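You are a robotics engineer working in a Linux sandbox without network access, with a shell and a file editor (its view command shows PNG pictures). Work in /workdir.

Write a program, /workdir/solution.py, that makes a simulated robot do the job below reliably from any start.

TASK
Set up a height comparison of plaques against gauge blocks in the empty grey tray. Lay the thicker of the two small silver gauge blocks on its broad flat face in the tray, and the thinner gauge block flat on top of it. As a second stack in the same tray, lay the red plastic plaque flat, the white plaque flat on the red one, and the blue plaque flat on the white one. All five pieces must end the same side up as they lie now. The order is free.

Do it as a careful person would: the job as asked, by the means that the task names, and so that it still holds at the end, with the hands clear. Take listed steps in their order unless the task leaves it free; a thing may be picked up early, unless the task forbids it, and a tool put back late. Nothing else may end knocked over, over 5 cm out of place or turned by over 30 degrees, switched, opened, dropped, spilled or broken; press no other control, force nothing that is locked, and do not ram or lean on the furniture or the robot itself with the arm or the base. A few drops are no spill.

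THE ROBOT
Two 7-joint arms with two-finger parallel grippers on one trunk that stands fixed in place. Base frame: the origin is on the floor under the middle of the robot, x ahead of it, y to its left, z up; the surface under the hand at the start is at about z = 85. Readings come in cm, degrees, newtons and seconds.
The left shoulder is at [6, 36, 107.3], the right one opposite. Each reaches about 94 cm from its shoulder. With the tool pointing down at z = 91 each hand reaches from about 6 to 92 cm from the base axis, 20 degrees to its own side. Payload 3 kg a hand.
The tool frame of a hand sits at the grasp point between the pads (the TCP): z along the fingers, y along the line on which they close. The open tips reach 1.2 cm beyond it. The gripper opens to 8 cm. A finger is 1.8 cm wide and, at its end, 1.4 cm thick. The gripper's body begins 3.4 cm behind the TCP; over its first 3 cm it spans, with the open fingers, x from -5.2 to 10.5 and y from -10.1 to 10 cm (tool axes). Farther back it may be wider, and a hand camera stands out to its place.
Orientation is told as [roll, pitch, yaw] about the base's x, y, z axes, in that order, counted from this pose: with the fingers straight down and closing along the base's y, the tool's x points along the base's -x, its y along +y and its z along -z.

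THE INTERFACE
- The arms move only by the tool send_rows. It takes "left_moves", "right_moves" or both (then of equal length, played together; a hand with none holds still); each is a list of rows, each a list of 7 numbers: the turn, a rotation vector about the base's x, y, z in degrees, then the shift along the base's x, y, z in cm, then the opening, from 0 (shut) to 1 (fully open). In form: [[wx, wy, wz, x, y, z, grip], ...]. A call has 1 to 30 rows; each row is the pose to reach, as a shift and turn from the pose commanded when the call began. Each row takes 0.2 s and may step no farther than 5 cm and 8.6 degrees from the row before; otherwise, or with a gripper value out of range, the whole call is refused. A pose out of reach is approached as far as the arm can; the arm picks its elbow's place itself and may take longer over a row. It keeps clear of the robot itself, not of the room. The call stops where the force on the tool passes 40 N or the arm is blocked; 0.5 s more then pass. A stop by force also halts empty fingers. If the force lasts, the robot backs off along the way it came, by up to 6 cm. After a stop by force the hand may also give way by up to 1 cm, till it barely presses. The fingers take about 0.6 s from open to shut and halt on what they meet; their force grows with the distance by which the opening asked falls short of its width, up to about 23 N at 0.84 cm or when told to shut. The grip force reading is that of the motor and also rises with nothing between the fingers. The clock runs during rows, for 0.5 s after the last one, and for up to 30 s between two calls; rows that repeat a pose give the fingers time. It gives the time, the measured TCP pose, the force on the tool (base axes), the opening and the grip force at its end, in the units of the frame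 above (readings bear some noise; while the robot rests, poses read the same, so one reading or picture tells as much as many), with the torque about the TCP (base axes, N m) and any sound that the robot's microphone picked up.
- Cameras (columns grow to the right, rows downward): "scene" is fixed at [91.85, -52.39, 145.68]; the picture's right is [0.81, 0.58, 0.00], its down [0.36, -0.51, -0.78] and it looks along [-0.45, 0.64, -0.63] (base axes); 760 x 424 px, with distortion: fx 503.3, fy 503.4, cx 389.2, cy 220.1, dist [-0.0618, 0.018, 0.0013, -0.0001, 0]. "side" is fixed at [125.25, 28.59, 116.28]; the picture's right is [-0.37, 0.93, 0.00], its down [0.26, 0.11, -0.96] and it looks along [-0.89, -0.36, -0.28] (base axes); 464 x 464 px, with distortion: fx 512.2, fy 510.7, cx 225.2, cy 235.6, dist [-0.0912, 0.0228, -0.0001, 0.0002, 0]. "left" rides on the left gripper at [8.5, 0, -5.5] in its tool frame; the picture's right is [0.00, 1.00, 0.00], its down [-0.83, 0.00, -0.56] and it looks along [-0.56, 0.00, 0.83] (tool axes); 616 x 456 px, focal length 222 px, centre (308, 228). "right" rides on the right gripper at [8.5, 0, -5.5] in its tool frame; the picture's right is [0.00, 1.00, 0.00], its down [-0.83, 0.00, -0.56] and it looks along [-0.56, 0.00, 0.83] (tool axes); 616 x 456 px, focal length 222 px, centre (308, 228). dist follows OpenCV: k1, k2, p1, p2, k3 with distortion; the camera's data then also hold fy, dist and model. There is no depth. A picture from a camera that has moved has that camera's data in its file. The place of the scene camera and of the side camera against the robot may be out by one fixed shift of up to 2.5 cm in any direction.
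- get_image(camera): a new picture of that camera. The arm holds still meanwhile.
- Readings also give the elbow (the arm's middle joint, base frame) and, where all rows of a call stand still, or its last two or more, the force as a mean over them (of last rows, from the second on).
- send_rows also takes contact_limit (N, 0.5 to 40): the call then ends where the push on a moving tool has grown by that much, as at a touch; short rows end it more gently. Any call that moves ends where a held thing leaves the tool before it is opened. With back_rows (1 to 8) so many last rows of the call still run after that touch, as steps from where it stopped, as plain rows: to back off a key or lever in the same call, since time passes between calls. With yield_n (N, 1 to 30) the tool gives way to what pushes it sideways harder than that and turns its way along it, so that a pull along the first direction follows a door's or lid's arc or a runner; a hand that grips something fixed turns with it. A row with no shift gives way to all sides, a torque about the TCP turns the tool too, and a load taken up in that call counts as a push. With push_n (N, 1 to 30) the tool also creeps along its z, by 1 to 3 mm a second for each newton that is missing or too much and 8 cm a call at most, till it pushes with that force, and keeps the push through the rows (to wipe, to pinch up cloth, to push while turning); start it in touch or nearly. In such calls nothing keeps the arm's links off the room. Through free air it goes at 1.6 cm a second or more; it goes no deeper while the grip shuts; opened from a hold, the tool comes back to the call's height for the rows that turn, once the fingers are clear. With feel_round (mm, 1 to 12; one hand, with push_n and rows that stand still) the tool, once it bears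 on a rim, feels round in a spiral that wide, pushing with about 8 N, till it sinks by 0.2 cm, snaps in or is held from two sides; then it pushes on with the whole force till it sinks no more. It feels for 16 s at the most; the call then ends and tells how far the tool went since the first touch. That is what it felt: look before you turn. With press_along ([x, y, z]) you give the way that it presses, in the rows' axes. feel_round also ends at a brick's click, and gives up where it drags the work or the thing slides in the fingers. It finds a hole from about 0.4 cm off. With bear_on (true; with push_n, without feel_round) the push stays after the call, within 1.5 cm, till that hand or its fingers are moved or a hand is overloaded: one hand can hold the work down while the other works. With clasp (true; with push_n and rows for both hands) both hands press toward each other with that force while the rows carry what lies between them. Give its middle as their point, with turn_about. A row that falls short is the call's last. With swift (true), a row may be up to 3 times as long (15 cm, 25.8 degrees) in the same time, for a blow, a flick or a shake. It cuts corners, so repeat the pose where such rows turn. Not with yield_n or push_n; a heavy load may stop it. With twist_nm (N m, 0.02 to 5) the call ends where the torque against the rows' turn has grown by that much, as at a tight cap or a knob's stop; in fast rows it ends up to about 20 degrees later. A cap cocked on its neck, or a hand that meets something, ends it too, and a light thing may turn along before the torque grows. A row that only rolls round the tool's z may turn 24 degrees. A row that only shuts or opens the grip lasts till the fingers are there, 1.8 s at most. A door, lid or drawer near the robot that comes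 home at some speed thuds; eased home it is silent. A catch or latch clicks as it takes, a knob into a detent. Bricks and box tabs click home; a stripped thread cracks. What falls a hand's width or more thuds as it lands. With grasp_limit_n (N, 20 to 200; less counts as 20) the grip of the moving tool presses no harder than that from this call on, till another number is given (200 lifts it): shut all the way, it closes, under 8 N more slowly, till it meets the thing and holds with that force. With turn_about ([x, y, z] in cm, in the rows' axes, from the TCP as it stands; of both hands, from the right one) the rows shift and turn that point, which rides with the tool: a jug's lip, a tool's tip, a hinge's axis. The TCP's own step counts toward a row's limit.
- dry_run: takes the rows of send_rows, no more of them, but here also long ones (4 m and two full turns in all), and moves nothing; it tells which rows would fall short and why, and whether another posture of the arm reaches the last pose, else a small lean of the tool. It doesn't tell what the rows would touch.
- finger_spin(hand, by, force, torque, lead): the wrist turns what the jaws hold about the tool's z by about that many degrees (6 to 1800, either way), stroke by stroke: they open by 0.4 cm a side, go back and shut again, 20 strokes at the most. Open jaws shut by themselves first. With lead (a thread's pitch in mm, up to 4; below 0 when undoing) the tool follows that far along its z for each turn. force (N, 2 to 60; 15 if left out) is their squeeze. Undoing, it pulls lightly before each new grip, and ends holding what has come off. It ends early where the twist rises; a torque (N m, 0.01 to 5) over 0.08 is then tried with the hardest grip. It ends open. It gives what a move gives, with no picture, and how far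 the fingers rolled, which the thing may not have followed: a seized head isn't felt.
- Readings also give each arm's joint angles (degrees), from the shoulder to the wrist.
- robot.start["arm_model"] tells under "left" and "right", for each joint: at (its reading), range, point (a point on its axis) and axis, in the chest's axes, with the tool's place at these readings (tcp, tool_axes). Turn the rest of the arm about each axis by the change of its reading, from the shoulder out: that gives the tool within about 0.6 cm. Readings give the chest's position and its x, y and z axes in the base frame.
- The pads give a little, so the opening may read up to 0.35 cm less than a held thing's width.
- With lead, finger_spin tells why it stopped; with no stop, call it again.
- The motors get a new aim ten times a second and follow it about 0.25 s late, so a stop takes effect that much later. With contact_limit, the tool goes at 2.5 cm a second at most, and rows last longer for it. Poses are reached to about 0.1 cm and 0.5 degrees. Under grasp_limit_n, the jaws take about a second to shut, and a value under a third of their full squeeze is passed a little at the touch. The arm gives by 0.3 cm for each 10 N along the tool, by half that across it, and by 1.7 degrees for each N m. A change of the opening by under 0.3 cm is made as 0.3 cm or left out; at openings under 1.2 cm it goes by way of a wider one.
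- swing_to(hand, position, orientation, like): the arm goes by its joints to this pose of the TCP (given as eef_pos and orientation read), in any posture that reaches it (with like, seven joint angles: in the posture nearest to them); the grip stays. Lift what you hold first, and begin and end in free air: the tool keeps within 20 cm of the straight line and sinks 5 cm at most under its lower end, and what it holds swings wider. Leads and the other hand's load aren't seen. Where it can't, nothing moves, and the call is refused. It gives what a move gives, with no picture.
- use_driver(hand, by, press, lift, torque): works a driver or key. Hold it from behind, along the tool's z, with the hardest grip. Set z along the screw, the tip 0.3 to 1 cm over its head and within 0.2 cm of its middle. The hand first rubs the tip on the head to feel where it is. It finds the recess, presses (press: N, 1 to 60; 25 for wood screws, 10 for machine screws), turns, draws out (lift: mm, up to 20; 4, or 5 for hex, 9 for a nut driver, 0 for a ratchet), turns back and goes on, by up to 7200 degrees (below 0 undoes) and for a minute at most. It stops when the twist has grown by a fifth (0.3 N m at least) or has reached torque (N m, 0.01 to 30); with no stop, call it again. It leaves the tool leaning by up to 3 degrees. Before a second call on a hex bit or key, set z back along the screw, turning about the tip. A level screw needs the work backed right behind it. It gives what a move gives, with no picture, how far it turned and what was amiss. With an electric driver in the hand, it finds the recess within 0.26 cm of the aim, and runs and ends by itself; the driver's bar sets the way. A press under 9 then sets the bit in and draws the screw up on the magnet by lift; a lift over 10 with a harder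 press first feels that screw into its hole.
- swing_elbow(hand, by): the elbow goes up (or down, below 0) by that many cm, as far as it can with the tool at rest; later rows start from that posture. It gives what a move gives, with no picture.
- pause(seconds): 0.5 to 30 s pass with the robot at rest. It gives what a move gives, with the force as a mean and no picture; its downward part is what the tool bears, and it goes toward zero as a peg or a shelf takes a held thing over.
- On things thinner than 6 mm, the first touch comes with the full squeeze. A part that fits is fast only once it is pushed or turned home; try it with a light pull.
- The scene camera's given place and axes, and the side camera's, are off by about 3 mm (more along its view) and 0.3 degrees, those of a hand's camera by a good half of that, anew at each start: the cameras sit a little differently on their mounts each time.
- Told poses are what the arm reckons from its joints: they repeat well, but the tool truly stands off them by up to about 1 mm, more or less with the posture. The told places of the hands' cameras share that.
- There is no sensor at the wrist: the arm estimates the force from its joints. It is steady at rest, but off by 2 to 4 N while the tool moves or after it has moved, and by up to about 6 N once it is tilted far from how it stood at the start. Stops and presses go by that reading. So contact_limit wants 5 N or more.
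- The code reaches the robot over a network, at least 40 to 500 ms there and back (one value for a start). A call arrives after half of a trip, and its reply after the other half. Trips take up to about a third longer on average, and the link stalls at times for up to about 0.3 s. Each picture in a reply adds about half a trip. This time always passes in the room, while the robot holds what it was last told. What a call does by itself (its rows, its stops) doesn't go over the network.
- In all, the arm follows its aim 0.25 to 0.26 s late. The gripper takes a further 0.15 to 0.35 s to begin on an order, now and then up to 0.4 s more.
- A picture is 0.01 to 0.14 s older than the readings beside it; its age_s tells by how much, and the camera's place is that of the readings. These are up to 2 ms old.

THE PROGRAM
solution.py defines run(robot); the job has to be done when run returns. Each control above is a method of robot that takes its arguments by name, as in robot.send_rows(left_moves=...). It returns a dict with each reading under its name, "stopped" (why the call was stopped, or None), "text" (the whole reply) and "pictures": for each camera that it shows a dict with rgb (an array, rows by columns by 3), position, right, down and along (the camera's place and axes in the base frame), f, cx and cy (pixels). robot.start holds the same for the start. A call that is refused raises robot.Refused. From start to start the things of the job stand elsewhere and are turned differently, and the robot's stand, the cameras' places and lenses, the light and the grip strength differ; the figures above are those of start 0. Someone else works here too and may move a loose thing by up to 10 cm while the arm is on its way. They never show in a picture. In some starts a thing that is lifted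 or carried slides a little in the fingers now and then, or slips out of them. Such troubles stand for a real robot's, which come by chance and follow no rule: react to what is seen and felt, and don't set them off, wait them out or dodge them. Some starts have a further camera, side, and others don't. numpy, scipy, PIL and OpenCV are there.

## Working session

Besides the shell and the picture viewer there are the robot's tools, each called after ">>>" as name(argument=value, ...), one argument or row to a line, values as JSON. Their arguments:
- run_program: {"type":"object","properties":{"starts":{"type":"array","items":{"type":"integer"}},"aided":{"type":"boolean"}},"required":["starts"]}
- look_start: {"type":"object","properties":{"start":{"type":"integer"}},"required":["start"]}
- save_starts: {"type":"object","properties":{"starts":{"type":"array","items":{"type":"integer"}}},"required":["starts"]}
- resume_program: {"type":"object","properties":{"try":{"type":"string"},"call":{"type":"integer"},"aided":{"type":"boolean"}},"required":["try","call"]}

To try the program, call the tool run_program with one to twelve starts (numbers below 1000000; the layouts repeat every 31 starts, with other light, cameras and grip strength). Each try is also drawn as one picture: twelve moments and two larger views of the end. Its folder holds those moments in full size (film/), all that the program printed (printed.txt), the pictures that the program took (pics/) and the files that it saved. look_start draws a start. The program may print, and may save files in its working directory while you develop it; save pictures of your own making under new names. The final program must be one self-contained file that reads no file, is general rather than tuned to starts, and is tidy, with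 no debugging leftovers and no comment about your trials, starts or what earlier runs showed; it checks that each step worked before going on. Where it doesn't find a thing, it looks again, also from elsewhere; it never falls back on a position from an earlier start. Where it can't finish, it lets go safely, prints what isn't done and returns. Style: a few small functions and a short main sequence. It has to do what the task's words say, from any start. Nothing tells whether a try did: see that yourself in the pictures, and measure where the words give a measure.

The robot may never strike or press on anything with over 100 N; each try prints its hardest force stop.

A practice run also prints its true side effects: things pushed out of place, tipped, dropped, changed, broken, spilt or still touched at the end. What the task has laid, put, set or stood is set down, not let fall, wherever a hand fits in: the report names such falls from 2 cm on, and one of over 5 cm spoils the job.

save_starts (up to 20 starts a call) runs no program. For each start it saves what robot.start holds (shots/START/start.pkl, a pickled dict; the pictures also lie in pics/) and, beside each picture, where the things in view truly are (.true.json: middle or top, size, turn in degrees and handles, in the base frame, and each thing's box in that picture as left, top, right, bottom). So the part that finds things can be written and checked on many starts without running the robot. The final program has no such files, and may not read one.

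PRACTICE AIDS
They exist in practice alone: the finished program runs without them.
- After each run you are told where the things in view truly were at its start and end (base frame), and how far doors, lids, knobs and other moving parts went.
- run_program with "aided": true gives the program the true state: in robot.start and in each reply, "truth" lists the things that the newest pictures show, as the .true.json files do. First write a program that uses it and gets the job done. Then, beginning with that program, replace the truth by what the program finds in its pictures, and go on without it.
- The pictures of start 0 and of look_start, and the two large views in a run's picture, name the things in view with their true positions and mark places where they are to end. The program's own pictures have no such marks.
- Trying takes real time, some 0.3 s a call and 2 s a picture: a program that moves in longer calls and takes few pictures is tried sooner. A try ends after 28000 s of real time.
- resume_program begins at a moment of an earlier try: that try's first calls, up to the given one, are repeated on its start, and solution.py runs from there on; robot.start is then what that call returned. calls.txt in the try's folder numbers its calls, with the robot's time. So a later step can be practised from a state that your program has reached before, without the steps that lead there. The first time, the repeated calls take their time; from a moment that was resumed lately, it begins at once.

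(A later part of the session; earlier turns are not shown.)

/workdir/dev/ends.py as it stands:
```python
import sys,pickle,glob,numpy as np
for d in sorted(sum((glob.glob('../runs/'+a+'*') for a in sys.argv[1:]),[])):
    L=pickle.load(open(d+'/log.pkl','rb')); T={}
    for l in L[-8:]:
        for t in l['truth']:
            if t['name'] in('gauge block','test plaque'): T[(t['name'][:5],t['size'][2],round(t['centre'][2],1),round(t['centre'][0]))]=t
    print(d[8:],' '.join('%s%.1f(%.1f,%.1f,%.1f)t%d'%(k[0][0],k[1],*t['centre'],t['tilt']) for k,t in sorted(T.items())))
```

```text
truly, at the start (base frame, cm): gauge block middle [57.3, -1.5, 85.5], turned -89.0 degrees; tested sample tray top [81.7, -10.8, 85.4], turned 89.0 degrees; gauge block middle [67.5, -10.0, 85.2], turned -57.0 degrees; test plaque middle [57.3, -25.0, 85.2], turned -61.0 degrees; test plaque middle [80.4, 7.5, 85.2], turned 43.0 degrees; test plaque middle [70.3, 13.6, 85.2], turned -161.0 degrees; white door switch plunger middle [79.0, -35.1, 88.7], slid to -0.0 (shut 0.0, open 0.8); door switch middle [79.0, -35.1, 86.7], turned -95.0 degrees; grey door switch plunger middle [79.1, -40.8, 88.7], slid to -0.0 (shut 0.0, open 0.8); door switch middle [79.1, -40.8, 86.7], turned -85.0 degrees; black door switch plunger middle [78.4, -47.4, 88.7], slid to -0.0 (shut 0.0, open 0.8); thickness gauge zero button middle [80.1, 38.4, 97.6], slid to -0.0 (shut 0.0, open 0.3); second white door switch plunger middle [85.7, -35.2, 88.7], slid to -0.0 (shut 0.0, open 0.8); door switch middle [78.4, -47.4, 86.7], turned -91.0 degrees; sample tray middle [81.7, -10.8, 86.1], turned 89.0 degrees; sample tray middle [82.0, -41.2, 86.1], turned -90.0 degrees
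truly, at the end (base frame, cm): gauge block middle [78.3, -3.9, 85.9], turned 180.0 degrees; tested sample tray top [81.7, -10.8, 85.4], turned 89.0 degrees; gauge block middle [78.3, -3.9, 86.6], turned 180.0 degrees; test plaque middle [79.1, -12.8, 85.6], turned -90.0 degrees; test plaque middle [78.9, -12.8, 86.1], turned 90.0 degrees; test plaque middle [78.8, -12.6, 86.6], turned -92.0 degrees; abrader power switch middle [58.2, 57.6, 91.1], turned to -7.0 degrees (shut -7.0, open 7.0); abrader rubs dial middle [56.5, 62.3, 90.9], turned to -0.0 degrees (shut 0.0, open 70.0); abrader reset button middle [56.3, 66.5, 90.1], slid to -0.0 (shut 0.0, open 0.3); abrader supply reel middle [67.6, 64.5, 103.0], turned to 0.0 degrees (shut 0.0, open 360.0)
truly, parts that move: white door switch plunger slides from 0 (shut) to 8 (open) mm: -0 at the start, -0 to -0 on the way, -0 at the end; grey door switch plunger slides from 0 (shut) to 8 (open) mm: -0 at the start, -0 to -0 on the way, -0 at the end; black door switch plunger slides from 0 (shut) to 8 (open) mm: -0 at the start, -0 to -0 on the way, -0 at the end; thickness gauge zero button slides from 0 (shut) to 3 (open) mm: -0 at the start, -0 to -0 on the way, -0 at the end; second white door switch plunger slides from 0 (shut) to 8 (open) mm: -0 at the start, -0 to -0 on the way, -0 at the end; abrader power switch turns from -7 (shut) to 7 (open) degrees: -7 at the start, -7 to -7 on the way, -7 at the end; abrader rubs dial turns from 0 (shut) to 70 (open) degrees: -0 at the start, -0 to -0 on the way, -0 at the end; abrader reset button slides from 0 (shut) to 3 (open) mm: -0 at the start, -0 to -0 on the way, -0 at the end
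Both stacks are in place.

start 2314: the program ran to its end; ended at 151 s after 83 calls; force stops 0; side effects: none; picture: runs/020_start2314/film.png
truly, at the start (base frame, cm): gauge block middle [68.9, 8.7, 85.5], turned 98.0 degrees; tested sample tray top [83.4, -1.3, 85.4], turned 101.0 degrees; gauge block middle [56.3, 0.3, 85.2], turned 103.0 degrees; test plaque middle [54.6, -19.9, 85.2], turned -28.0 degrees; test plaque middle [83.2, 16.4, 85.2], turned 99.0 degrees; test plaque middle [76.1, 16.2, 85.2], turned -85.0 degrees; thickness gauge zero button middle [80.1, 48.4, 97.6], slid to -0.0 (shut 0.0, open 0.3); thickness gauge spindle middle [82.0, 50.0, 100.7], slid to -0.0 (shut 0.0, open 3.5); thickness gauge on button middle [80.1, 51.6, 97.6], slid to -0.0 (shut 0.0, open 0.3); white door switch plunger middle [79.0, -20.9, 88.7], slid to -0.0 (shut 0.0, open 0.8); grey door switch plunger middle [79.1, -26.6, 88.7], slid to -0.0 (shut 0.0, open 0.8); door switch middle [79.0, -20.9, 86.7], turned -95.0 degrees; door switch middle [79.1, -26.6, 86.7], turned -85.0 degrees; black door switch plunger middle [78.4, -33.2, 88.7], slid to -0.0 (shut 0.0, open 0.8); lamp module middle [89.0, 30.0, 86.1], turned -90.0 degrees; thickness gauge middle [85.0, 50.0, 93.7], turned -90.0 degrees
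truly, at the end (base frame, cm): gauge block middle [68.9, 8.7, 85.5], turned 98.0 degrees; tested sample tray top [83.4, -1.3, 85.4], turned 100.0 degrees; gauge block middle [56.3, 0.3, 85.2], turned 103.0 degrees; test plaque middle [80.9, 3.8, 85.6], turned 12.0 degrees; test plaque middle [93.0, 15.5, 85.2], turned 101.0 degrees; test plaque middle [76.1, 16.2, 85.2], turned -85.0 degrees; life tester preset dial middle [53.9, -66.2, 108.5], turned to 0.0 degrees (shut 0.0, open 120.0); abrader power switch middle [58.2, 67.6, 91.1], turned to -7.0 degrees (shut -7.0, open 7.0); life tester ram middle [59.1, -72.0, 101.2], slid to -0.0 (shut 0.0, open 6.0)
truly, parts that move: thickness gauge zero button slides from 0 (shut) to 3 (open) mm: -0 at the start, -0 to -0 on the way, -0 at the end; thickness gauge spindle slides from 0 (shut) to 35 (open) mm: -0 at the start, -0 to -0 on the way, -0 at the end; thickness gauge on button slides from 0 (shut) to 3 (open) mm: -0 at the start, -0 to -0 on the way, -0 at the end; white door switch plunger slides from 0 (shut) to 8 (open) mm: -0 at the start, -0 to -0 on the way, -0 at the end; grey door switch plunger slides from 0 (shut) to 8 (open) mm: -0 at the start, -0 to -0 on the way, -0 at the end; black door switch plunger slides from 0 (shut) to 8 (open) mm: -0 at the start, -0 to -0 on the way, -0 at the end; second white door switch plunger slides from 0 (shut) to 8 (open) mm: -0 at the start, -0 to -0 on the way, -0 at the end; second grey door switch plunger slides from 0 (shut) to 8 (open) mm: -0 at the start, -0 to -0 on the way, -0 at the end
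Not seen in place: white, blue, thick, thin

start 2417: the program ran to its end; ended at 506 s after 254 calls; force stops 0; side effects: none; picture: runs/020_start2417/film.png
truly, at the start (base frame, cm): gauge block middle [64.3, -11.1, 85.5], turned 167.0 degrees; tested sample tray top [82.0, -17.7, 85.4], turned -88.0 degrees; gauge block middle [59.0, -20.2, 85.2], turned -120.0 degrees; test plaque middle [62.3, -27.5, 85.2], turned -147.0 degrees; test plaque middle [78.6, 4.7, 85.2], turned 64.0 degrees; test plaque middle [68.6, 6.7, 85.2], turned -92.0 degrees; white door switch plunger middle [79.0, -36.6, 88.7], slid to -0.0 (shut 0.0, open 0.8); door switch middle [79.0, -36.6, 86.7], turned -95.0 degrees; grey door switch plunger middle [79.1, -42.3, 88.7], slid to -0.0 (shut 0.0, open 0.8); door switch middle [79.1, -42.3, 86.7], turned -85.0 degrees; black door switch plunger middle [78.4, -48.9, 88.7], slid to -0.0 (shut 0.0, open 0.8); door switch middle [78.4, -48.9, 86.7], turned -91.0 degrees; second white door switch plunger middle [85.7, -36.7, 88.7], slid to -0.0 (shut 0.0, open 0.8); sample tray middle [82.0, -17.7, 86.1], turned -88.0 degrees; sample tray middle [82.0, -42.7, 86.1], turned -90.0 degrees; door switch middle [85.7, -36.7, 86.7], turned -88.0 degrees
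truly, at the end (base frame, cm): gauge block middle [78.9, -21.0, 85.9], turned -178.0 degrees; tested sample tray top [82.1, -17.7, 85.4], turned -88.0 degrees; gauge block middle [78.9, -20.9, 86.6], turned -177.0 degrees; test plaque middle [79.6, -13.3, 85.6], turned -87.0 degrees; test plaque middle [79.5, -13.1, 86.1], turned 93.0 degrees; test plaque middle [79.7, -13.0, 86.6], turned -87.0 degrees
truly, parts that move: white door switch plunger slides from 0 (shut) to 8 (open) mm: -0 at the start, -0 to -0 on the way, -0 at the end; grey door switch plunger slides from 0 (shut) to 8 (open) mm: -0 at the start, -0 to -0 on the way, -0 at the end; black door switch plunger slides from 0 (shut) to 8 (open) mm: -0 at the start, -0 to -0 on the way, -0 at the end; second white door switch plunger slides from 0 (shut) to 8 (open) mm: -0 at the start, -0 to -0 on the way, -0 at the end; life tester preset dial turns from 0 (shut) to 120 (open) degrees: 0 at the start, 0 to 0 on the way, 0 at the end; island bench plaques drawer slides from 0 (shut) to 420 (open) mm: 0 at the start, 0 to 0 on the way, 0 at the end; thickness gauge spindle slides from 0 (shut) to 35 (open) mm: -0 at the start, -0 to -0 on the way, -0 at the end; island bench switches drawer slides from 0 (shut) to 420 (open) mm: 0 at the start, 0 to 0 on the way, 0 at the end
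The red piece slipped from the fingers.
The blue piece slipped from the fingers.
Both stacks are in place.

start 2520: the program ran to its end; ended at 422 s after 191 calls; force stops 0; side effects: none; picture: runs/020_start2520/film.png
truly, at the start (base frame, cm): gauge block middle [55.5, -2.3, 85.5], turned 58.0 degrees; tested sample tray top [75.9, -11.5, 85.4], turned -89.0 degrees; gauge block middle [48.9, -6.8, 85.2], turned -128.0 degrees; test plaque middle [59.1, -20.3, 85.2], turned 178.0 degrees; test plaque middle [76.2, 8.7, 85.2], turned -141.0 degrees; test plaque middle [64.7, 20.3, 85.2], turned 31.0 degrees; grey door switch plunger middle [74.1, -34.6, 88.7], slid to -0.0 (shut 0.0, open 0.8); white door switch plunger middle [74.0, -28.9, 88.7], slid to -0.0 (shut 0.0, open 0.8); black door switch plunger middle [73.4, -41.2, 88.7], slid to -0.0 (shut 0.0, open 0.8); door switch middle [74.1, -34.6, 86.7], turned -85.0 degrees; thickness gauge zero button middle [75.1, 43.4, 97.6], slid to -0.0 (shut 0.0, open 0.3); door switch middle [74.0, -28.9, 86.7], turned -95.0 degrees; door switch middle [73.4, -41.2, 86.7], turned -91.0 degrees; thickness gauge spindle middle [77.0, 45.0, 100.7], slid to -0.0 (shut 0.0, open 3.5); thickness gauge on button middle [75.1, 46.6, 97.6], slid to -0.0 (shut 0.0, open 0.3); sample tray middle [77.0, -35.0, 86.1], turned -90.0 degrees
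truly, at the end (base frame, cm): gauge block middle [73.0, -14.9, 85.9], turned 1.0 degrees; tested sample tray top [76.1, -11.5, 85.4], turned -90.0 degrees; gauge block middle [72.9, -14.8, 86.6], turned -179.0 degrees; test plaque middle [73.5, -7.2, 85.6], turned -89.0 degrees; test plaque middle [73.6, -7.4, 86.1], turned 90.0 degrees; test plaque middle [73.8, -7.4, 86.6], turned 89.0 degrees; abrader power switch middle [53.2, 62.6, 91.1], turned to -7.0 degrees (shut -7.0, open 7.0); abrader rubs dial middle [51.5, 67.3, 90.9], turned to -0.0 degrees (shut 0.0, open 70.0); thickness gauge spindle middle [77.0, 45.0, 100.7], slid to -0.0 (shut 0.0, open 3.5); abrader supply reel middle [62.6, 69.5, 103.0], turned to 0.0 degrees (shut 0.0, open 360.0); black door switch plunger middle [73.4, -41.2, 88.7], slid to -0.0 (shut 0.0, open 0.8); grey door switch plunger middle [74.1, -34.6, 88.7], slid to -0.0 (shut 0.0, open 0.8); white door switch plunger middle [74.0, -28.9, 88.7], slid to -0.0 (shut 0.0, open 0.8)
truly, parts that move: grey door switch plunger slides from 0 (shut) to 8 (open) mm: -0 at the start, -0 to -0 on the way, -0 at the end; white door switch plunger slides from 0 (shut) to 8 (open) mm: -0 at the start, -0 to -0 on the way, -0 at the end; black door switch plunger slides from 0 (shut) to 8 (open) mm: -0 at the start, -0 to -0 on the way, -0 at the end; thickness gauge zero button slides from 0 (shut) to 3 (open) mm: -0 at the start, -0 to -0 on the way, -0 at the end; thickness gauge spindle slides from 0 (shut) to 35 (open) mm: -0 at the start, -0 to -0 on the way, -0 at the end; thickness gauge on button slides from 0 (shut) to 3 (open) mm: -0 at the start, -0 to -0 on the way, -0 at the end; second grey door switch plunger slides from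 0 (shut) to 8 (open) mm: -0 at the start, -0 to -0 on the way, -0 at the end; second white door switch plunger slides from 0 (shut) to 8 (open) mm: -0 at the start, -0 to -0 on the way, -0 at the end
Both stacks are in place.

start 2623: the program ran to its end; ended at 429 s after 191 calls; force stops 0; side effects: none; picture: runs/020_start2623/film.png
truly, at the start (base frame, cm): gauge block middle [52.2, -3.5, 85.5], turned -166.0 degrees; tested sample tray top [76.2, -9.0, 85.4], turned -88.0 degrees; gauge block middle [52.9, -7.6, 85.2], turned 180.0 degrees; test plaque middle [50.8, -17.0, 85.2], turned -4.0 degrees; test plaque middle [72.6, 7.9, 85.2], turned -177.0 degrees; test plaque middle [64.6, 17.7, 85.2], turned 78.0 degrees; white door switch plunger middle [73.2, -27.9, 88.7], slid to -0.0 (shut 0.0, open 0.8); grey door switch plunger middle [73.3, -33.6, 88.7], slid to -0.0 (shut 0.0, open 0.8); door switch middle [73.2, -27.9, 86.7], turned -95.0 degrees; door switch middle [73.3, -33.6, 86.7], turned -85.0 degrees; black door switch plunger middle [72.6, -40.2, 88.7], slid to -0.0 (shut 0.0, open 0.8); second white door switch plunger middle [79.9, -28.0, 88.7], slid to -0.0 (shut 0.0, open 0.8); door switch middle [72.6, -40.2, 86.7], turned -91.0 degrees; second grey door switch plunger middle [79.6, -33.8, 88.7], slid to -0.0 (shut 0.0, open 0.8); sample tray middle [76.2, -34.0, 86.1], turned -90.0 degrees; door switch middle [79.9, -28.0, 86.7], turned -88.0 degrees
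truly, at the end (base frame, cm): gauge block middle [76.4, -12.3, 85.9], turned 2.0 degrees; tested sample tray top [76.1, -9.0, 85.4], turned -88.0 degrees; gauge block middle [76.2, -12.2, 86.6], turned -178.0 degrees; test plaque middle [73.6, -4.7, 85.6], turned 92.0 degrees; test plaque middle [73.6, -4.7, 86.1], turned 91.0 degrees; test plaque middle [73.6, -4.7, 86.6], turned -89.0 degrees; abrader power switch middle [48.2, 57.6, 91.1], turned to -7.0 degrees (shut -7.0, open 7.0); abrader rubs dial middle [46.5, 62.3, 90.9], turned to -0.0 degrees (shut 0.0, open 70.0); thickness gauge on button middle [70.1, 41.6, 97.6], slid to -0.0 (shut 0.0, open 0.3); abrader supply reel middle [57.6, 64.5, 103.0], turned to 0.0 degrees (shut 0.0, open 360.0); thickness gauge spindle middle [72.0, 40.0, 100.7], slid to -0.0 (shut 0.0, open 3.5); life tester preset dial middle [43.9, -76.2, 108.5], turned to 0.0 degrees (shut 0.0, open 120.0); black door switch plunger middle [72.6, -40.2, 88.7], slid to -0.0 (shut 0.0, open 0.8); grey door switch plunger middle [73.3, -33.6, 88.7], slid to -0.0 (shut 0.0, open 0.8); white door switch plunger middle [73.2, -27.9, 88.7], slid to -0.0 (shut 0.0, open 0.8); thickness gauge middle [75.0, 40.0, 93.7], turned -90.0 degrees
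truly, parts that move: white door switch plunger slides from 0 (shut) to 8 (open) mm: -0 at the start, -0 to -0 on the way, -0 at the end; grey door switch plunger slides from 0 (shut) to 8 (open) mm: -0 at the start, -0 to -0 on the way, -0 at the end; black door switch plunger slides from 0 (shut) to 8 (open) mm: -0 at the start, -0 to -0 on the way, -0 at the end; second white door switch plunger slides from 0 (shut) to 8 (open) mm: -0 at the start, -0 to -0 on the way, -0 at the end; second grey door switch plunger slides from 0 (shut) to 8 (open) mm: -0 at the start, -0 to -0 on the way, -0 at the end; abrader power switch turns from -7 (shut) to 7 (open) degrees: -7 at the start, -7 to -7 on the way, -7 at the end; abrader rubs dial turns from 0 (shut) to 70 (open) degrees: -0 at the start, -0 to -0 on the way, -0 at the end; abrader supply reel turns from 0 (shut) to 360 (open) degrees: 0 at the start, 0 to 0 on the way, 0 at the end
Both stacks are in place.

start 2726: the program ran to its end; ended at 381 s after 211 calls; force stops 0; side effects: none; picture: runs/020_start2726/film.png
truly, at the start (base frame, cm): gauge block middle [50.6, 13.4, 85.5], turned -142.0 degrees; tested sample tray top [76.2, 3.0, 85.4], turned 80.0 degrees; gauge block middle [47.3, -0.4, 85.2], turned 152.0 degrees; test plaque middle [51.7, -13.3, 85.2], turned 154.0 degrees; test plaque middle [72.7, 20.8, 85.2], turned 70.0 degrees; test plaque middle [55.1, 26.4, 85.2], turned -138.0 degrees; thickness gauge spindle middle [72.0, 50.0, 100.7], slid to -0.0 (shut 0.0, open 3.5); white door switch plunger middle [65.5, -17.9, 88.7], slid to -0.0 (shut 0.0, open 0.8); grey door switch plunger middle [65.6, -23.6, 88.7], slid to -0.0 (shut 0.0, open 0.8); door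 switch middle [65.5, -17.9, 86.7], turned -95.0 degrees; door switch middle [65.6, -23.6, 86.7], turned -85.0 degrees; black door switch plunger middle [64.9, -30.2, 88.7], slid to -0.0 (shut 0.0, open 0.8); second white door switch plunger middle [72.2, -18.0, 88.7], slid to -0.0 (shut 0.0, open 0.8); second grey door switch plunger middle [71.9, -23.8, 88.7], slid to -0.0 (shut 0.0, open 0.8); door switch middle [64.9, -30.2, 86.7], turned -91.0 degrees; sample tray middle [68.5, -24.0, 86.1], turned -90.0 degrees
truly, at the end (base frame, cm): gauge block middle [73.8, 6.9, 85.9], turned 170.0 degrees; tested sample tray top [76.2, 3.0, 85.4], turned 80.0 degrees; gauge block middle [73.5, 6.9, 86.6], turned 170.0 degrees; test plaque middle [72.7, -1.1, 85.6], turned 79.0 degrees; test plaque middle [72.6, -1.2, 86.1], turned -101.0 degrees; test plaque middle [72.5, -1.0, 86.6], turned -102.0 degrees; black door switch plunger middle [64.9, -30.2, 88.7], slid to -0.0 (shut 0.0, open 0.8); door switch middle [64.9, -30.2, 86.7], turned -91.0 degrees; thickness gauge zero button middle [70.1, 48.4, 97.6], slid to -0.0 (shut 0.0, open 0.3); grey door switch plunger middle [65.6, -23.6, 88.7], slid to -0.0 (shut 0.0, open 0.8); door switch middle [65.6, -23.6, 86.7], turned -85.0 degrees; thickness gauge on button middle [70.1, 51.6, 97.6], slid to -0.0 (shut 0.0, open 0.3); thickness gauge spindle middle [72.0, 50.0, 100.7], slid to -0.0 (shut 0.0, open 3.5); abrader power switch middle [48.2, 67.6, 91.1], turned to -7.0 degrees (shut -7.0, open 7.0); life tester ram middle [49.1, -72.0, 101.2], slid to -0.0 (shut 0.0, open 6.0); white door switch plunger middle [65.5, -17.9, 88.7], slid to -0.0 (shut 0.0, open 0.8)
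truly, parts that move: thickness gauge spindle slides from 0 (shut) to 35 (open) mm: -0 at the start, -0 to -0 on the way, -0 at the end; white door switch plunger slides from 0 (shut) to 8 (open) mm: -0 at the start, -0 to -0 on the way, -0 at the end; grey door switch plunger slides from 0 (shut) to 8 (open) mm: -0 at the start, -0 to -0 on the way, -0 at the end; black door switch plunger slides from 0 (shut) to 8 (open) mm: -0 at the start, -0 to -0 on the way, -0 at the end; second white door switch plunger slides from 0 (shut) to 8 (open) mm: -0 at the start, -0 to -0 on the way, -0 at the end; second grey door switch plunger slides from 0 (shut) to 8 (open) mm: -0 at the start, -0 to -0 on the way, -0 at the end; abrader power switch turns from -7 (shut) to 7 (open) degrees: -7 at the start, -7 to -7 on the way, -7 at the end; second black door switch plunger slides from 0 (shut) to 8 (open) mm: -0 at the start, -0 to -0 on the way, -0 at the end
Both stacks are in place.

start 2829: the program ran to its end; ended at 685 s after 344 calls; force stops 0; side effects: none; picture: runs/020_start2829/film.png
truly, at the start (base frame, cm): gauge block middle [61.4, 8.8, 85.5], turned -154.0 degrees; tested sample tray top [80.1, 6.1, 85.4], turned -91.0 degrees; gauge block middle [61.9, 3.1, 85.2], turned -154.0 degrees; test plaque middle [50.3, -11.4, 85.2], turned -41.0 degrees; test plaque middle [74.1, 28.6, 85.2], turned 43.0 degrees; test plaque middle [65.1, 27.1, 85.2], turned 4.0 degrees; white door switch plunger middle [74.0, -13.7, 88.7], slid to -0.0 (shut 0.0, open 0.8); door switch middle [74.0, -13.7, 86.7], turned -95.0 degrees; grey door switch plunger middle [74.1, -19.4, 88.7], slid to -0.0 (shut 0.0, open 0.8); door switch middle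 [74.1, -19.4, 86.7], turned -85.0 degrees; second white door switch plunger middle [80.7, -13.8, 88.7], slid to -0.0 (shut 0.0, open 0.8); black door switch plunger middle [73.4, -26.0, 88.7], slid to -0.0 (shut 0.0, open 0.8); second grey door switch plunger middle [80.4, -19.6, 88.7], slid to -0.0 (shut 0.0, open 0.8); door switch middle [80.7, -13.8, 86.7], turned -88.0 degrees; sample tray middle [77.0, -19.8, 86.1], turned -90.0 degrees; door switch middle [73.4, -26.0, 86.7], turned -91.0 degrees
truly, at the end (base frame, cm): gauge block middle [76.6, -0.4, 85.9], turned 178.0 degrees; tested sample tray top [80.1, 6.1, 85.4], turned -91.0 degrees; gauge block middle [76.5, -0.4, 86.6], turned 175.0 degrees; test plaque middle [78.0, 8.5, 85.6], turned -92.0 degrees; test plaque middle [79.2, 7.2, 86.1], turned 88.0 degrees; test plaque middle [78.1, 8.6, 86.6], turned 87.0 degrees; life tester preset dial middle [48.9, -66.2, 108.5], turned to 0.0 degrees (shut 0.0, open 120.0); abrader power switch middle [53.2, 67.6, 91.1], turned to -7.0 degrees (shut -7.0, open 7.0); life tester ram middle [54.1, -72.0, 101.2], slid to -0.0 (shut 0.0, open 6.0); black door switch plunger middle [73.4, -26.0, 88.7], slid to -0.0 (shut 0.0, open 0.8)
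truly, parts that move: white door switch plunger slides from 0 (shut) to 8 (open) mm: -0 at the start, -0 to -0 on the way, -0 at the end; grey door switch plunger slides from 0 (shut) to 8 (open) mm: -0 at the start, -0 to -0 on the way, -0 at the end; second white door switch plunger slides from 0 (shut) to 8 (open) mm: -0 at the start, -0 to -0 on the way, -0 at the end; black door switch plunger slides from 0 (shut) to 8 (open) mm: -0 at the start, -0 to -0 on the way, -0 at the end; second grey door switch plunger slides from 0 (shut) to 8 (open) mm: -0 at the start, -0 to -0 on the way, -0 at the end; life tester preset dial turns from 0 (shut) to 120 (open) degrees: 0 at the start, 0 to 0 on the way, 0 at the end; abrader power switch turns from -7 (shut) to 7 (open) degrees: -7 at the start, -7 to -7 on the way, -7 at the end; thickness gauge zero button slides from 0 (shut) to 3 (open) mm: -0 at the start, -0 to -0 on the way, -0 at the end
The white piece slipped from the fingers.
The blue piece slipped from the fingers.
Both stacks are in place.

start 2932: the program ran to its end; ended at 355 s after 191 calls; force stops 0; side effects: none; picture: runs/020_start2932/film.png
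truly, at the start (base frame, cm): gauge block middle [49.8, 12.4, 85.5], turned -153.0 degrees; tested sample tray top [71.4, -6.5, 85.4], turned 12.0 degrees; gauge block middle [52.0, -2.4, 85.2], turned -143.0 degrees; test plaque middle [49.6, -18.0, 85.2], turned 68.0 degrees; test plaque middle [66.9, 14.4, 85.2], turned -130.0 degrees; test plaque middle [56.2, 15.0, 85.2], turned -90.0 degrees; white door switch plunger middle [64.2, -22.9, 88.7], slid to -0.0 (shut 0.0, open 0.8); grey door switch plunger middle [64.3, -28.6, 88.7], slid to -0.0 (shut 0.0, open 0.8); second white door switch plunger middle [70.9, -23.0, 88.7], slid to -0.0 (shut 0.0, open 0.8); second grey door switch plunger middle [70.6, -28.8, 88.7], slid to -0.0 (shut 0.0, open 0.8); door switch middle [64.2, -22.9, 86.7], turned -95.0 degrees; door switch middle [64.3, -28.6, 86.7], turned -85.0 degrees; black door switch plunger middle [63.6, -35.2, 88.7], slid to -0.0 (shut 0.0, open 0.8); door switch middle [70.9, -23.0, 86.7], turned -88.0 degrees; door switch middle [70.6, -28.8, 86.7], turned -98.0 degrees; second black door switch plunger middle [71.0, -35.4, 88.7], slid to -0.0 (shut 0.0, open 0.8)
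truly, at the end (base frame, cm): gauge block middle [66.1, -11.4, 85.9], turned -169.0 degrees; tested sample tray top [71.4, -6.5, 85.4], turned 12.0 degrees; gauge block middle [66.1, -11.3, 86.6], turned -169.0 degrees; test plaque middle [66.4, -5.0, 85.6], turned -168.0 degrees; test plaque middle [66.5, -5.0, 86.1], turned -169.0 degrees; test plaque middle [66.4, -5.0, 86.6], turned -169.0 degrees; black door switch plunger middle [63.6, -35.2, 88.7], slid to -0.0 (shut 0.0, open 0.8); abrader power switch middle [48.2, 62.6, 91.1], turned to -7.0 degrees (shut -7.0, open 7.0); grey door switch plunger middle [64.3, -28.6, 88.7], slid to -0.0 (shut 0.0, open 0.8); life tester preset dial middle [43.9, -71.2, 108.5], turned to 0.0 degrees (shut 0.0, open 120.0); door switch middle [63.6, -35.2, 86.7], turned -91.0 degrees; thickness gauge zero button middle [70.1, 43.4, 97.6], slid to -0.0 (shut 0.0, open 0.3); door switch middle [64.3, -28.6, 86.7], turned -85.0 degrees; white door switch plunger middle [64.2, -22.9, 88.7], slid to -0.0 (shut 0.0, open 0.8); thickness gauge on button middle [70.1, 46.6, 97.6], slid to -0.0 (shut 0.0, open 0.3); thickness gauge spindle middle [72.0, 45.0, 100.7], slid to -0.0 (shut 0.0, open 3.5)
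truly, parts that move: white door switch plunger slides from 0 (shut) to 8 (open) mm: -0 at the start, -0 to -0 on the way, -0 at the end; grey door switch plunger slides from 0 (shut) to 8 (open) mm: -0 at the start, -0 to -0 on the way, -0 at the end; second white door switch plunger slides from 0 (shut) to 8 (open) mm: -0 at the start, -0 to -0 on the way, -0 at the end; second grey door switch plunger slides from 0 (shut) to 8 (open) mm: -0 at the start, -0 to -0 on the way, -0 at the end; black door switch plunger slides from 0 (shut) to 8 (open) mm: -0 at the start, -0 to -0 on the way, -0 at the end; second black door switch plunger slides from 0 (shut) to 8 (open) mm: -0 at the start, -0 to -0 on the way, -0 at the end; abrader power switch turns from -7 (shut) to 7 (open) degrees: -7 at the start, -7 to -7 on the way, -7 at the end; thickness gauge spindle slides from 0 (shut) to 35 (open) mm: -0 at the start, -0 to -0 on the way, -0 at the end
Both stacks are in place.

start 3035: the program ran to its end; ended at 449 s after 224 calls; force stops 0; side effects: none; picture: runs/020_start3035/film.png
truly, at the start (base frame, cm): gauge block middle [60.4, -2.6, 85.5], turned -24.0 degrees; tested sample tray top [77.0, -15.3, 85.4], turned -88.0 degrees; gauge block middle [62.2, -12.1, 85.2], turned 107.0 degrees; test plaque middle [56.3, -26.4, 85.2], turned -162.0 degrees; test plaque middle [77.6, 5.6, 85.2], turned 106.0 degrees; test plaque middle [64.7, 10.1, 85.2], turned 93.0 degrees; thickness gauge zero button middle [75.1, 43.4, 97.6], slid to -0.0 (shut 0.0, open 0.3); thickness gauge spindle middle [77.0, 45.0, 100.7], slid to -0.0 (shut 0.0, open 3.5); thickness gauge on button middle [75.1, 46.6, 97.6], slid to -0.0 (shut 0.0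, open 0.3); lamp module middle [84.0, 16.7, 86.1], turned -90.0 degrees; thickness gauge middle [80.0, 45.0, 93.7], turned -90.0 degrees; white door switch plunger middle [74.0, -34.2, 88.7], slid to -0.0 (shut 0.0, open 0.8); door switch middle [74.0, -34.2, 86.7], turned -95.0 degrees; grey door switch plunger middle [74.1, -39.9, 88.7], slid to -0.0 (shut 0.0, open 0.8); door switch middle [74.1, -39.9, 86.7], turned -85.0 degrees; black door switch plunger middle [73.4, -46.5, 88.7], slid to -0.0 (shut 0.0, open 0.8)
truly, at the end (base frame, cm): gauge block middle [73.8, -18.7, 85.9], turned 2.0 degrees; tested sample tray top [76.9, -15.3, 85.4], turned -88.0 degrees; gauge block middle [74.0, -18.5, 86.6], turned 2.0 degrees; test plaque middle [74.5, -10.8, 85.6], turned -88.0 degrees; test plaque middle [74.5, -10.6, 86.1], turned 92.0 degrees; test plaque middle [74.4, -10.6, 86.6], turned 92.0 degrees; abrader power switch middle [53.2, 62.6, 91.1], turned to -7.0 degrees (shut -7.0, open 7.0); abrader rubs dial middle [51.5, 67.3, 90.9], turned to -0.0 degrees (shut 0.0, open 70.0); thickness gauge spindle middle [77.0, 45.0, 100.7], slid to -0.0 (shut 0.0, open 3.5); abrader supply reel middle [62.6, 69.5, 103.0], turned to 0.0 degrees (shut 0.0, open 360.0); white door switch plunger middle [74.0, -34.2, 88.7], slid to -0.0 (shut 0.0, open 0.8); grey door switch plunger middle [74.1, -39.9, 88.7], slid to -0.0 (shut 0.0, open 0.8)
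truly, parts that move: thickness gauge zero button slides from 0 (shut) to 3 (open) mm: -0 at the start, -0 to -0 on the way, -0 at the end; thickness gauge spindle slides from 0 (shut) to 35 (open) mm: -0 at the start, -0 to -0 on the way, -0 at the end; thickness gauge on button slides from 0 (shut) to 3 (open) mm: -0 at the start, -0 to -0 on the way, -0 at the end; white door switch plunger slides from 0 (shut) to 8 (open) mm: -0 at the start, -0 to -0 on the way, -0 at the end; grey door switch plunger slides from 0 (shut) to 8 (open) mm: -0 at the start, -0 to -0 on the way, -0 at the end; black door switch plunger slides from 0 (shut) to 8 (open) mm: -0 at the start, -0 to -0 on the way, -0 at the end; abrader power switch turns from -7 (shut) to 7 (open) degrees: -7 at the start, -7 to -7 on the way, -7 at the end; abrader rubs dial turns from 0 (shut) to 70 (open) degrees: -0 at the start, -0 to -0 on the way, -0 at the end
Both stacks are in place.
```

```bash
cd /workdir/dev; cp prog.py ../solution.py; ./brief.sh ../runs/020_start* | grep -E "^==|SLIP|FAILED|!|<|SURVEY"; python3 ends.py 020
```

```text
== ../runs/020_start2003
36.0 red f0 right t180 a0.0 l0 : near s0.62/0.09 low -0.02 w4.39 SLIP w0.0 LAY-FAILED
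93.5 red f1 right t0 a0.0 l0 : near s0.59/0.12 low -0.02 w4.39 SLIP w0.0 LAY-FAILED
216.1 white f0 left t0 a1.1 l0 : near s0.47/0.06 low 0.00 w4.39 SLIP w0.0 LAY-FAILED
409.8 thick f0 right t90 a0.0 l0 : near s0.73/0.16 low -0.02 w3.43 SLIP w0.0 LAY-FAILED
== ../runs/020_start2034
40.7 red f0 right t180 a0.0 l0 : near s0.60/0.15 low -0.03 w4.39 SLIP w0.0 LAY-FAILED
106.0 red f1 right t90 a0.7 l0 : near s0.12/0.52 PICK-FAILED
391.4 thin f0 right t180 a0.0 l0 : near s0.72/0.07 low -0.05 w1.89 SLIP w0.0 LAY-FAILED
== ../runs/020_start2108
== ../runs/020_start2211
98.8 white f0 left t0 a1.1 l0 RELAY: PICK-FAILED
 354.9 SURVEY 6 8 missing {'white'}
 390.6 SURVEY 7 16 missing
 458.4 SURVEY 8 8 missing {'white'}
      ! thick [78.2, -3.8, 86.4, 360.6, 0.0, 0.0] s0.38 IN [e0.12 a-1 z86.4 t0]
 490.1 SURVEY 9 16 missing
 559.5 SURVEY 10 8 missing {'white'}
 591.7 SURVEY 11 16 missing
== ../runs/020_start2314
98.7 white f0 left t180 a1.1 l7 : PICK-FAILED
== ../runs/020_start2417
35.1 red f0 right t0 a0.0 l0 : near s0.67/0.22 low -0.03 w4.37 SLIP w0.0 LAY-FAILED
236.0 blue f0 right t0 a0.0 l0 : near s0.67/0.06 low -0.05 w4.37 SLIP w0.0 LAY-FAILED
== ../runs/020_start2520
== ../runs/020_start2623
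== ../runs/020_start2726
      ! thin [47.0, -0.4, 85.7, 154.2, 4.3, -10.0] s0.67  [e0.25 a-2 z85.5 t0]
 350.2 SURVEY 6 8 missing {'thin'}
      ! thin [73.5, 6.9, 86.9, 530.3, 0.0, 0.0] s0.41  [e0.02 a-0 z86.9 t0]
 379.3 SURVEY 7 16 missing
== ../runs/020_start2829
102.2 white f0 left t0 a0.0 l0 : near s0.74/0.32 low -0.09 w4.37 SLIP w0.0 LAY-FAILED
305.5 blue f0 left t0 a0.0 l0 : near s0.36/0.30 low -0.09 w4.37 SLIP w0.0 LAY-FAILED
      ! blue [75.8, 12.5, 87.1, 105.3, -3.0, 9.7] s0.72  [e0.22 a-1 z87.7 t10]
367.0 blue f1 left t180 a-1.1 l0 RELAY: near s0.69/0.03 low 0.50 PICK-FAILED
      ! blue [75.8, 12.5, 87.1, 105.6, -4.5, 7.2] s0.68  [e0.18 a-2 z87.7 t8]
423.7 blue f2 left t180 a-1.1 l0 RELAY: low 0.00 <SLIDE [75.76 12.49] [77.88 10.37] [78.48 9.05 88.02] [-1. 1.4 4.8]>
      ! tray [80.1, 6.2, 87.2, 88.5, 0.0, 0.0] s0.42  [e0.10 a0 z0.0 t]
      ! tray [80.1, 6.2, 87.2, 88.5, 0.0, 0.0] s0.41  [e0.09 a0 z0.0 t]
      ! tray [80.1, 6.2, 87.2, 88.5, 0.0, 0.0] s0.42  [e0.08 a1 z0.0 t]
== ../runs/020_start2932
== ../runs/020_start3035
020_start2003 g0.5(76.1,-12.7,86.6)t0 g1.0(76.0,-12.5,85.9)t0 t0.5(73.3,-4.5,85.6)t0 t0.5(73.3,-4.5,86.1)t0 t0.5(73.2,-4.8,86.6)t0
020_start2034 g0.5(75.8,-5.4,86.6)t0 g1.0(75.8,-5.4,85.9)t0 t0.5(76.6,-13.5,85.6)t0 t0.5(76.6,-13.5,86.1)t0 t0.5(76.7,-13.2,86.6)t0
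020_start2108 g0.5(78.8,-11.9,86.6)t0 g1.0(78.9,-12.1,85.9)t0 t0.5(71.2,-5.8,85.6)t0 t0.5(71.2,-5.6,86.1)t0 t0.5(71.2,-5.4,86.6)t0
020_start2211 g0.5(78.3,-3.9,86.6)t0 g1.0(78.3,-3.9,85.9)t0 t0.5(79.1,-12.8,85.6)t0 t0.5(78.9,-12.8,86.1)t0 t0.5(78.8,-12.6,86.6)t0
020_start2314 g0.5(56.3,0.3,85.2)t0 g1.0(68.9,8.7,85.5)t0 t0.5(76.1,16.2,85.2)t0 t0.5(93.0,15.5,85.2)t0 t0.5(80.9,3.8,85.6)t0
020_start2417 g0.5(78.9,-20.9,86.6)t0 g1.0(78.9,-21.0,85.9)t0 t0.5(79.6,-13.3,85.6)t0 t0.5(79.5,-13.1,86.1)t0 t0.5(79.7,-13.0,86.6)t0
020_start2520 g0.5(72.9,-14.8,86.6)t0 g1.0(73.0,-14.9,85.9)t0 t0.5(73.5,-7.2,85.6)t0 t0.5(73.6,-7.4,86.1)t0 t0.5(73.8,-7.4,86.6)t0
020_start2623 g0.5(76.2,-12.2,86.6)t0 g1.0(76.4,-12.3,85.9)t0 t0.5(73.6,-4.7,85.6)t0 t0.5(73.6,-4.7,86.1)t0 t0.5(73.6,-4.7,86.6)t0
020_start2726 g0.5(73.5,6.9,86.6)t0 g1.0(73.8,6.9,85.9)t0 t0.5(72.7,-1.1,85.6)t0 t0.5(72.6,-1.2,86.1)t0 t0.5(72.5,-1.0,86.6)t0
020_start2829 g0.5(76.5,-0.4,86.6)t0 g1.0(76.6,-0.4,85.9)t0 t0.5(78.0,8.5,85.6)t0 t0.5(79.2,7.2,86.1)t0 t0.5(78.1,8.6,86.6)t0
020_start2932 g0.5(66.1,-11.3,86.6)t0 g1.0(66.1,-11.4,85.9)t0 t0.5(66.4,-5.0,85.6)t0 t0.5(66.5,-5.0,86.1)t0 t0.5(66.4,-5.0,86.6)t0
020_start3035 g0.5(74.0,-18.5,86.6)t0 g1.0(73.8,-18.7,85.9)t0 t0.5(74.5,-10.8,85.6)t0 t0.5(74.5,-10.6,86.1)t0 t0.5(74.4,-10.6,86.6)t0
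```

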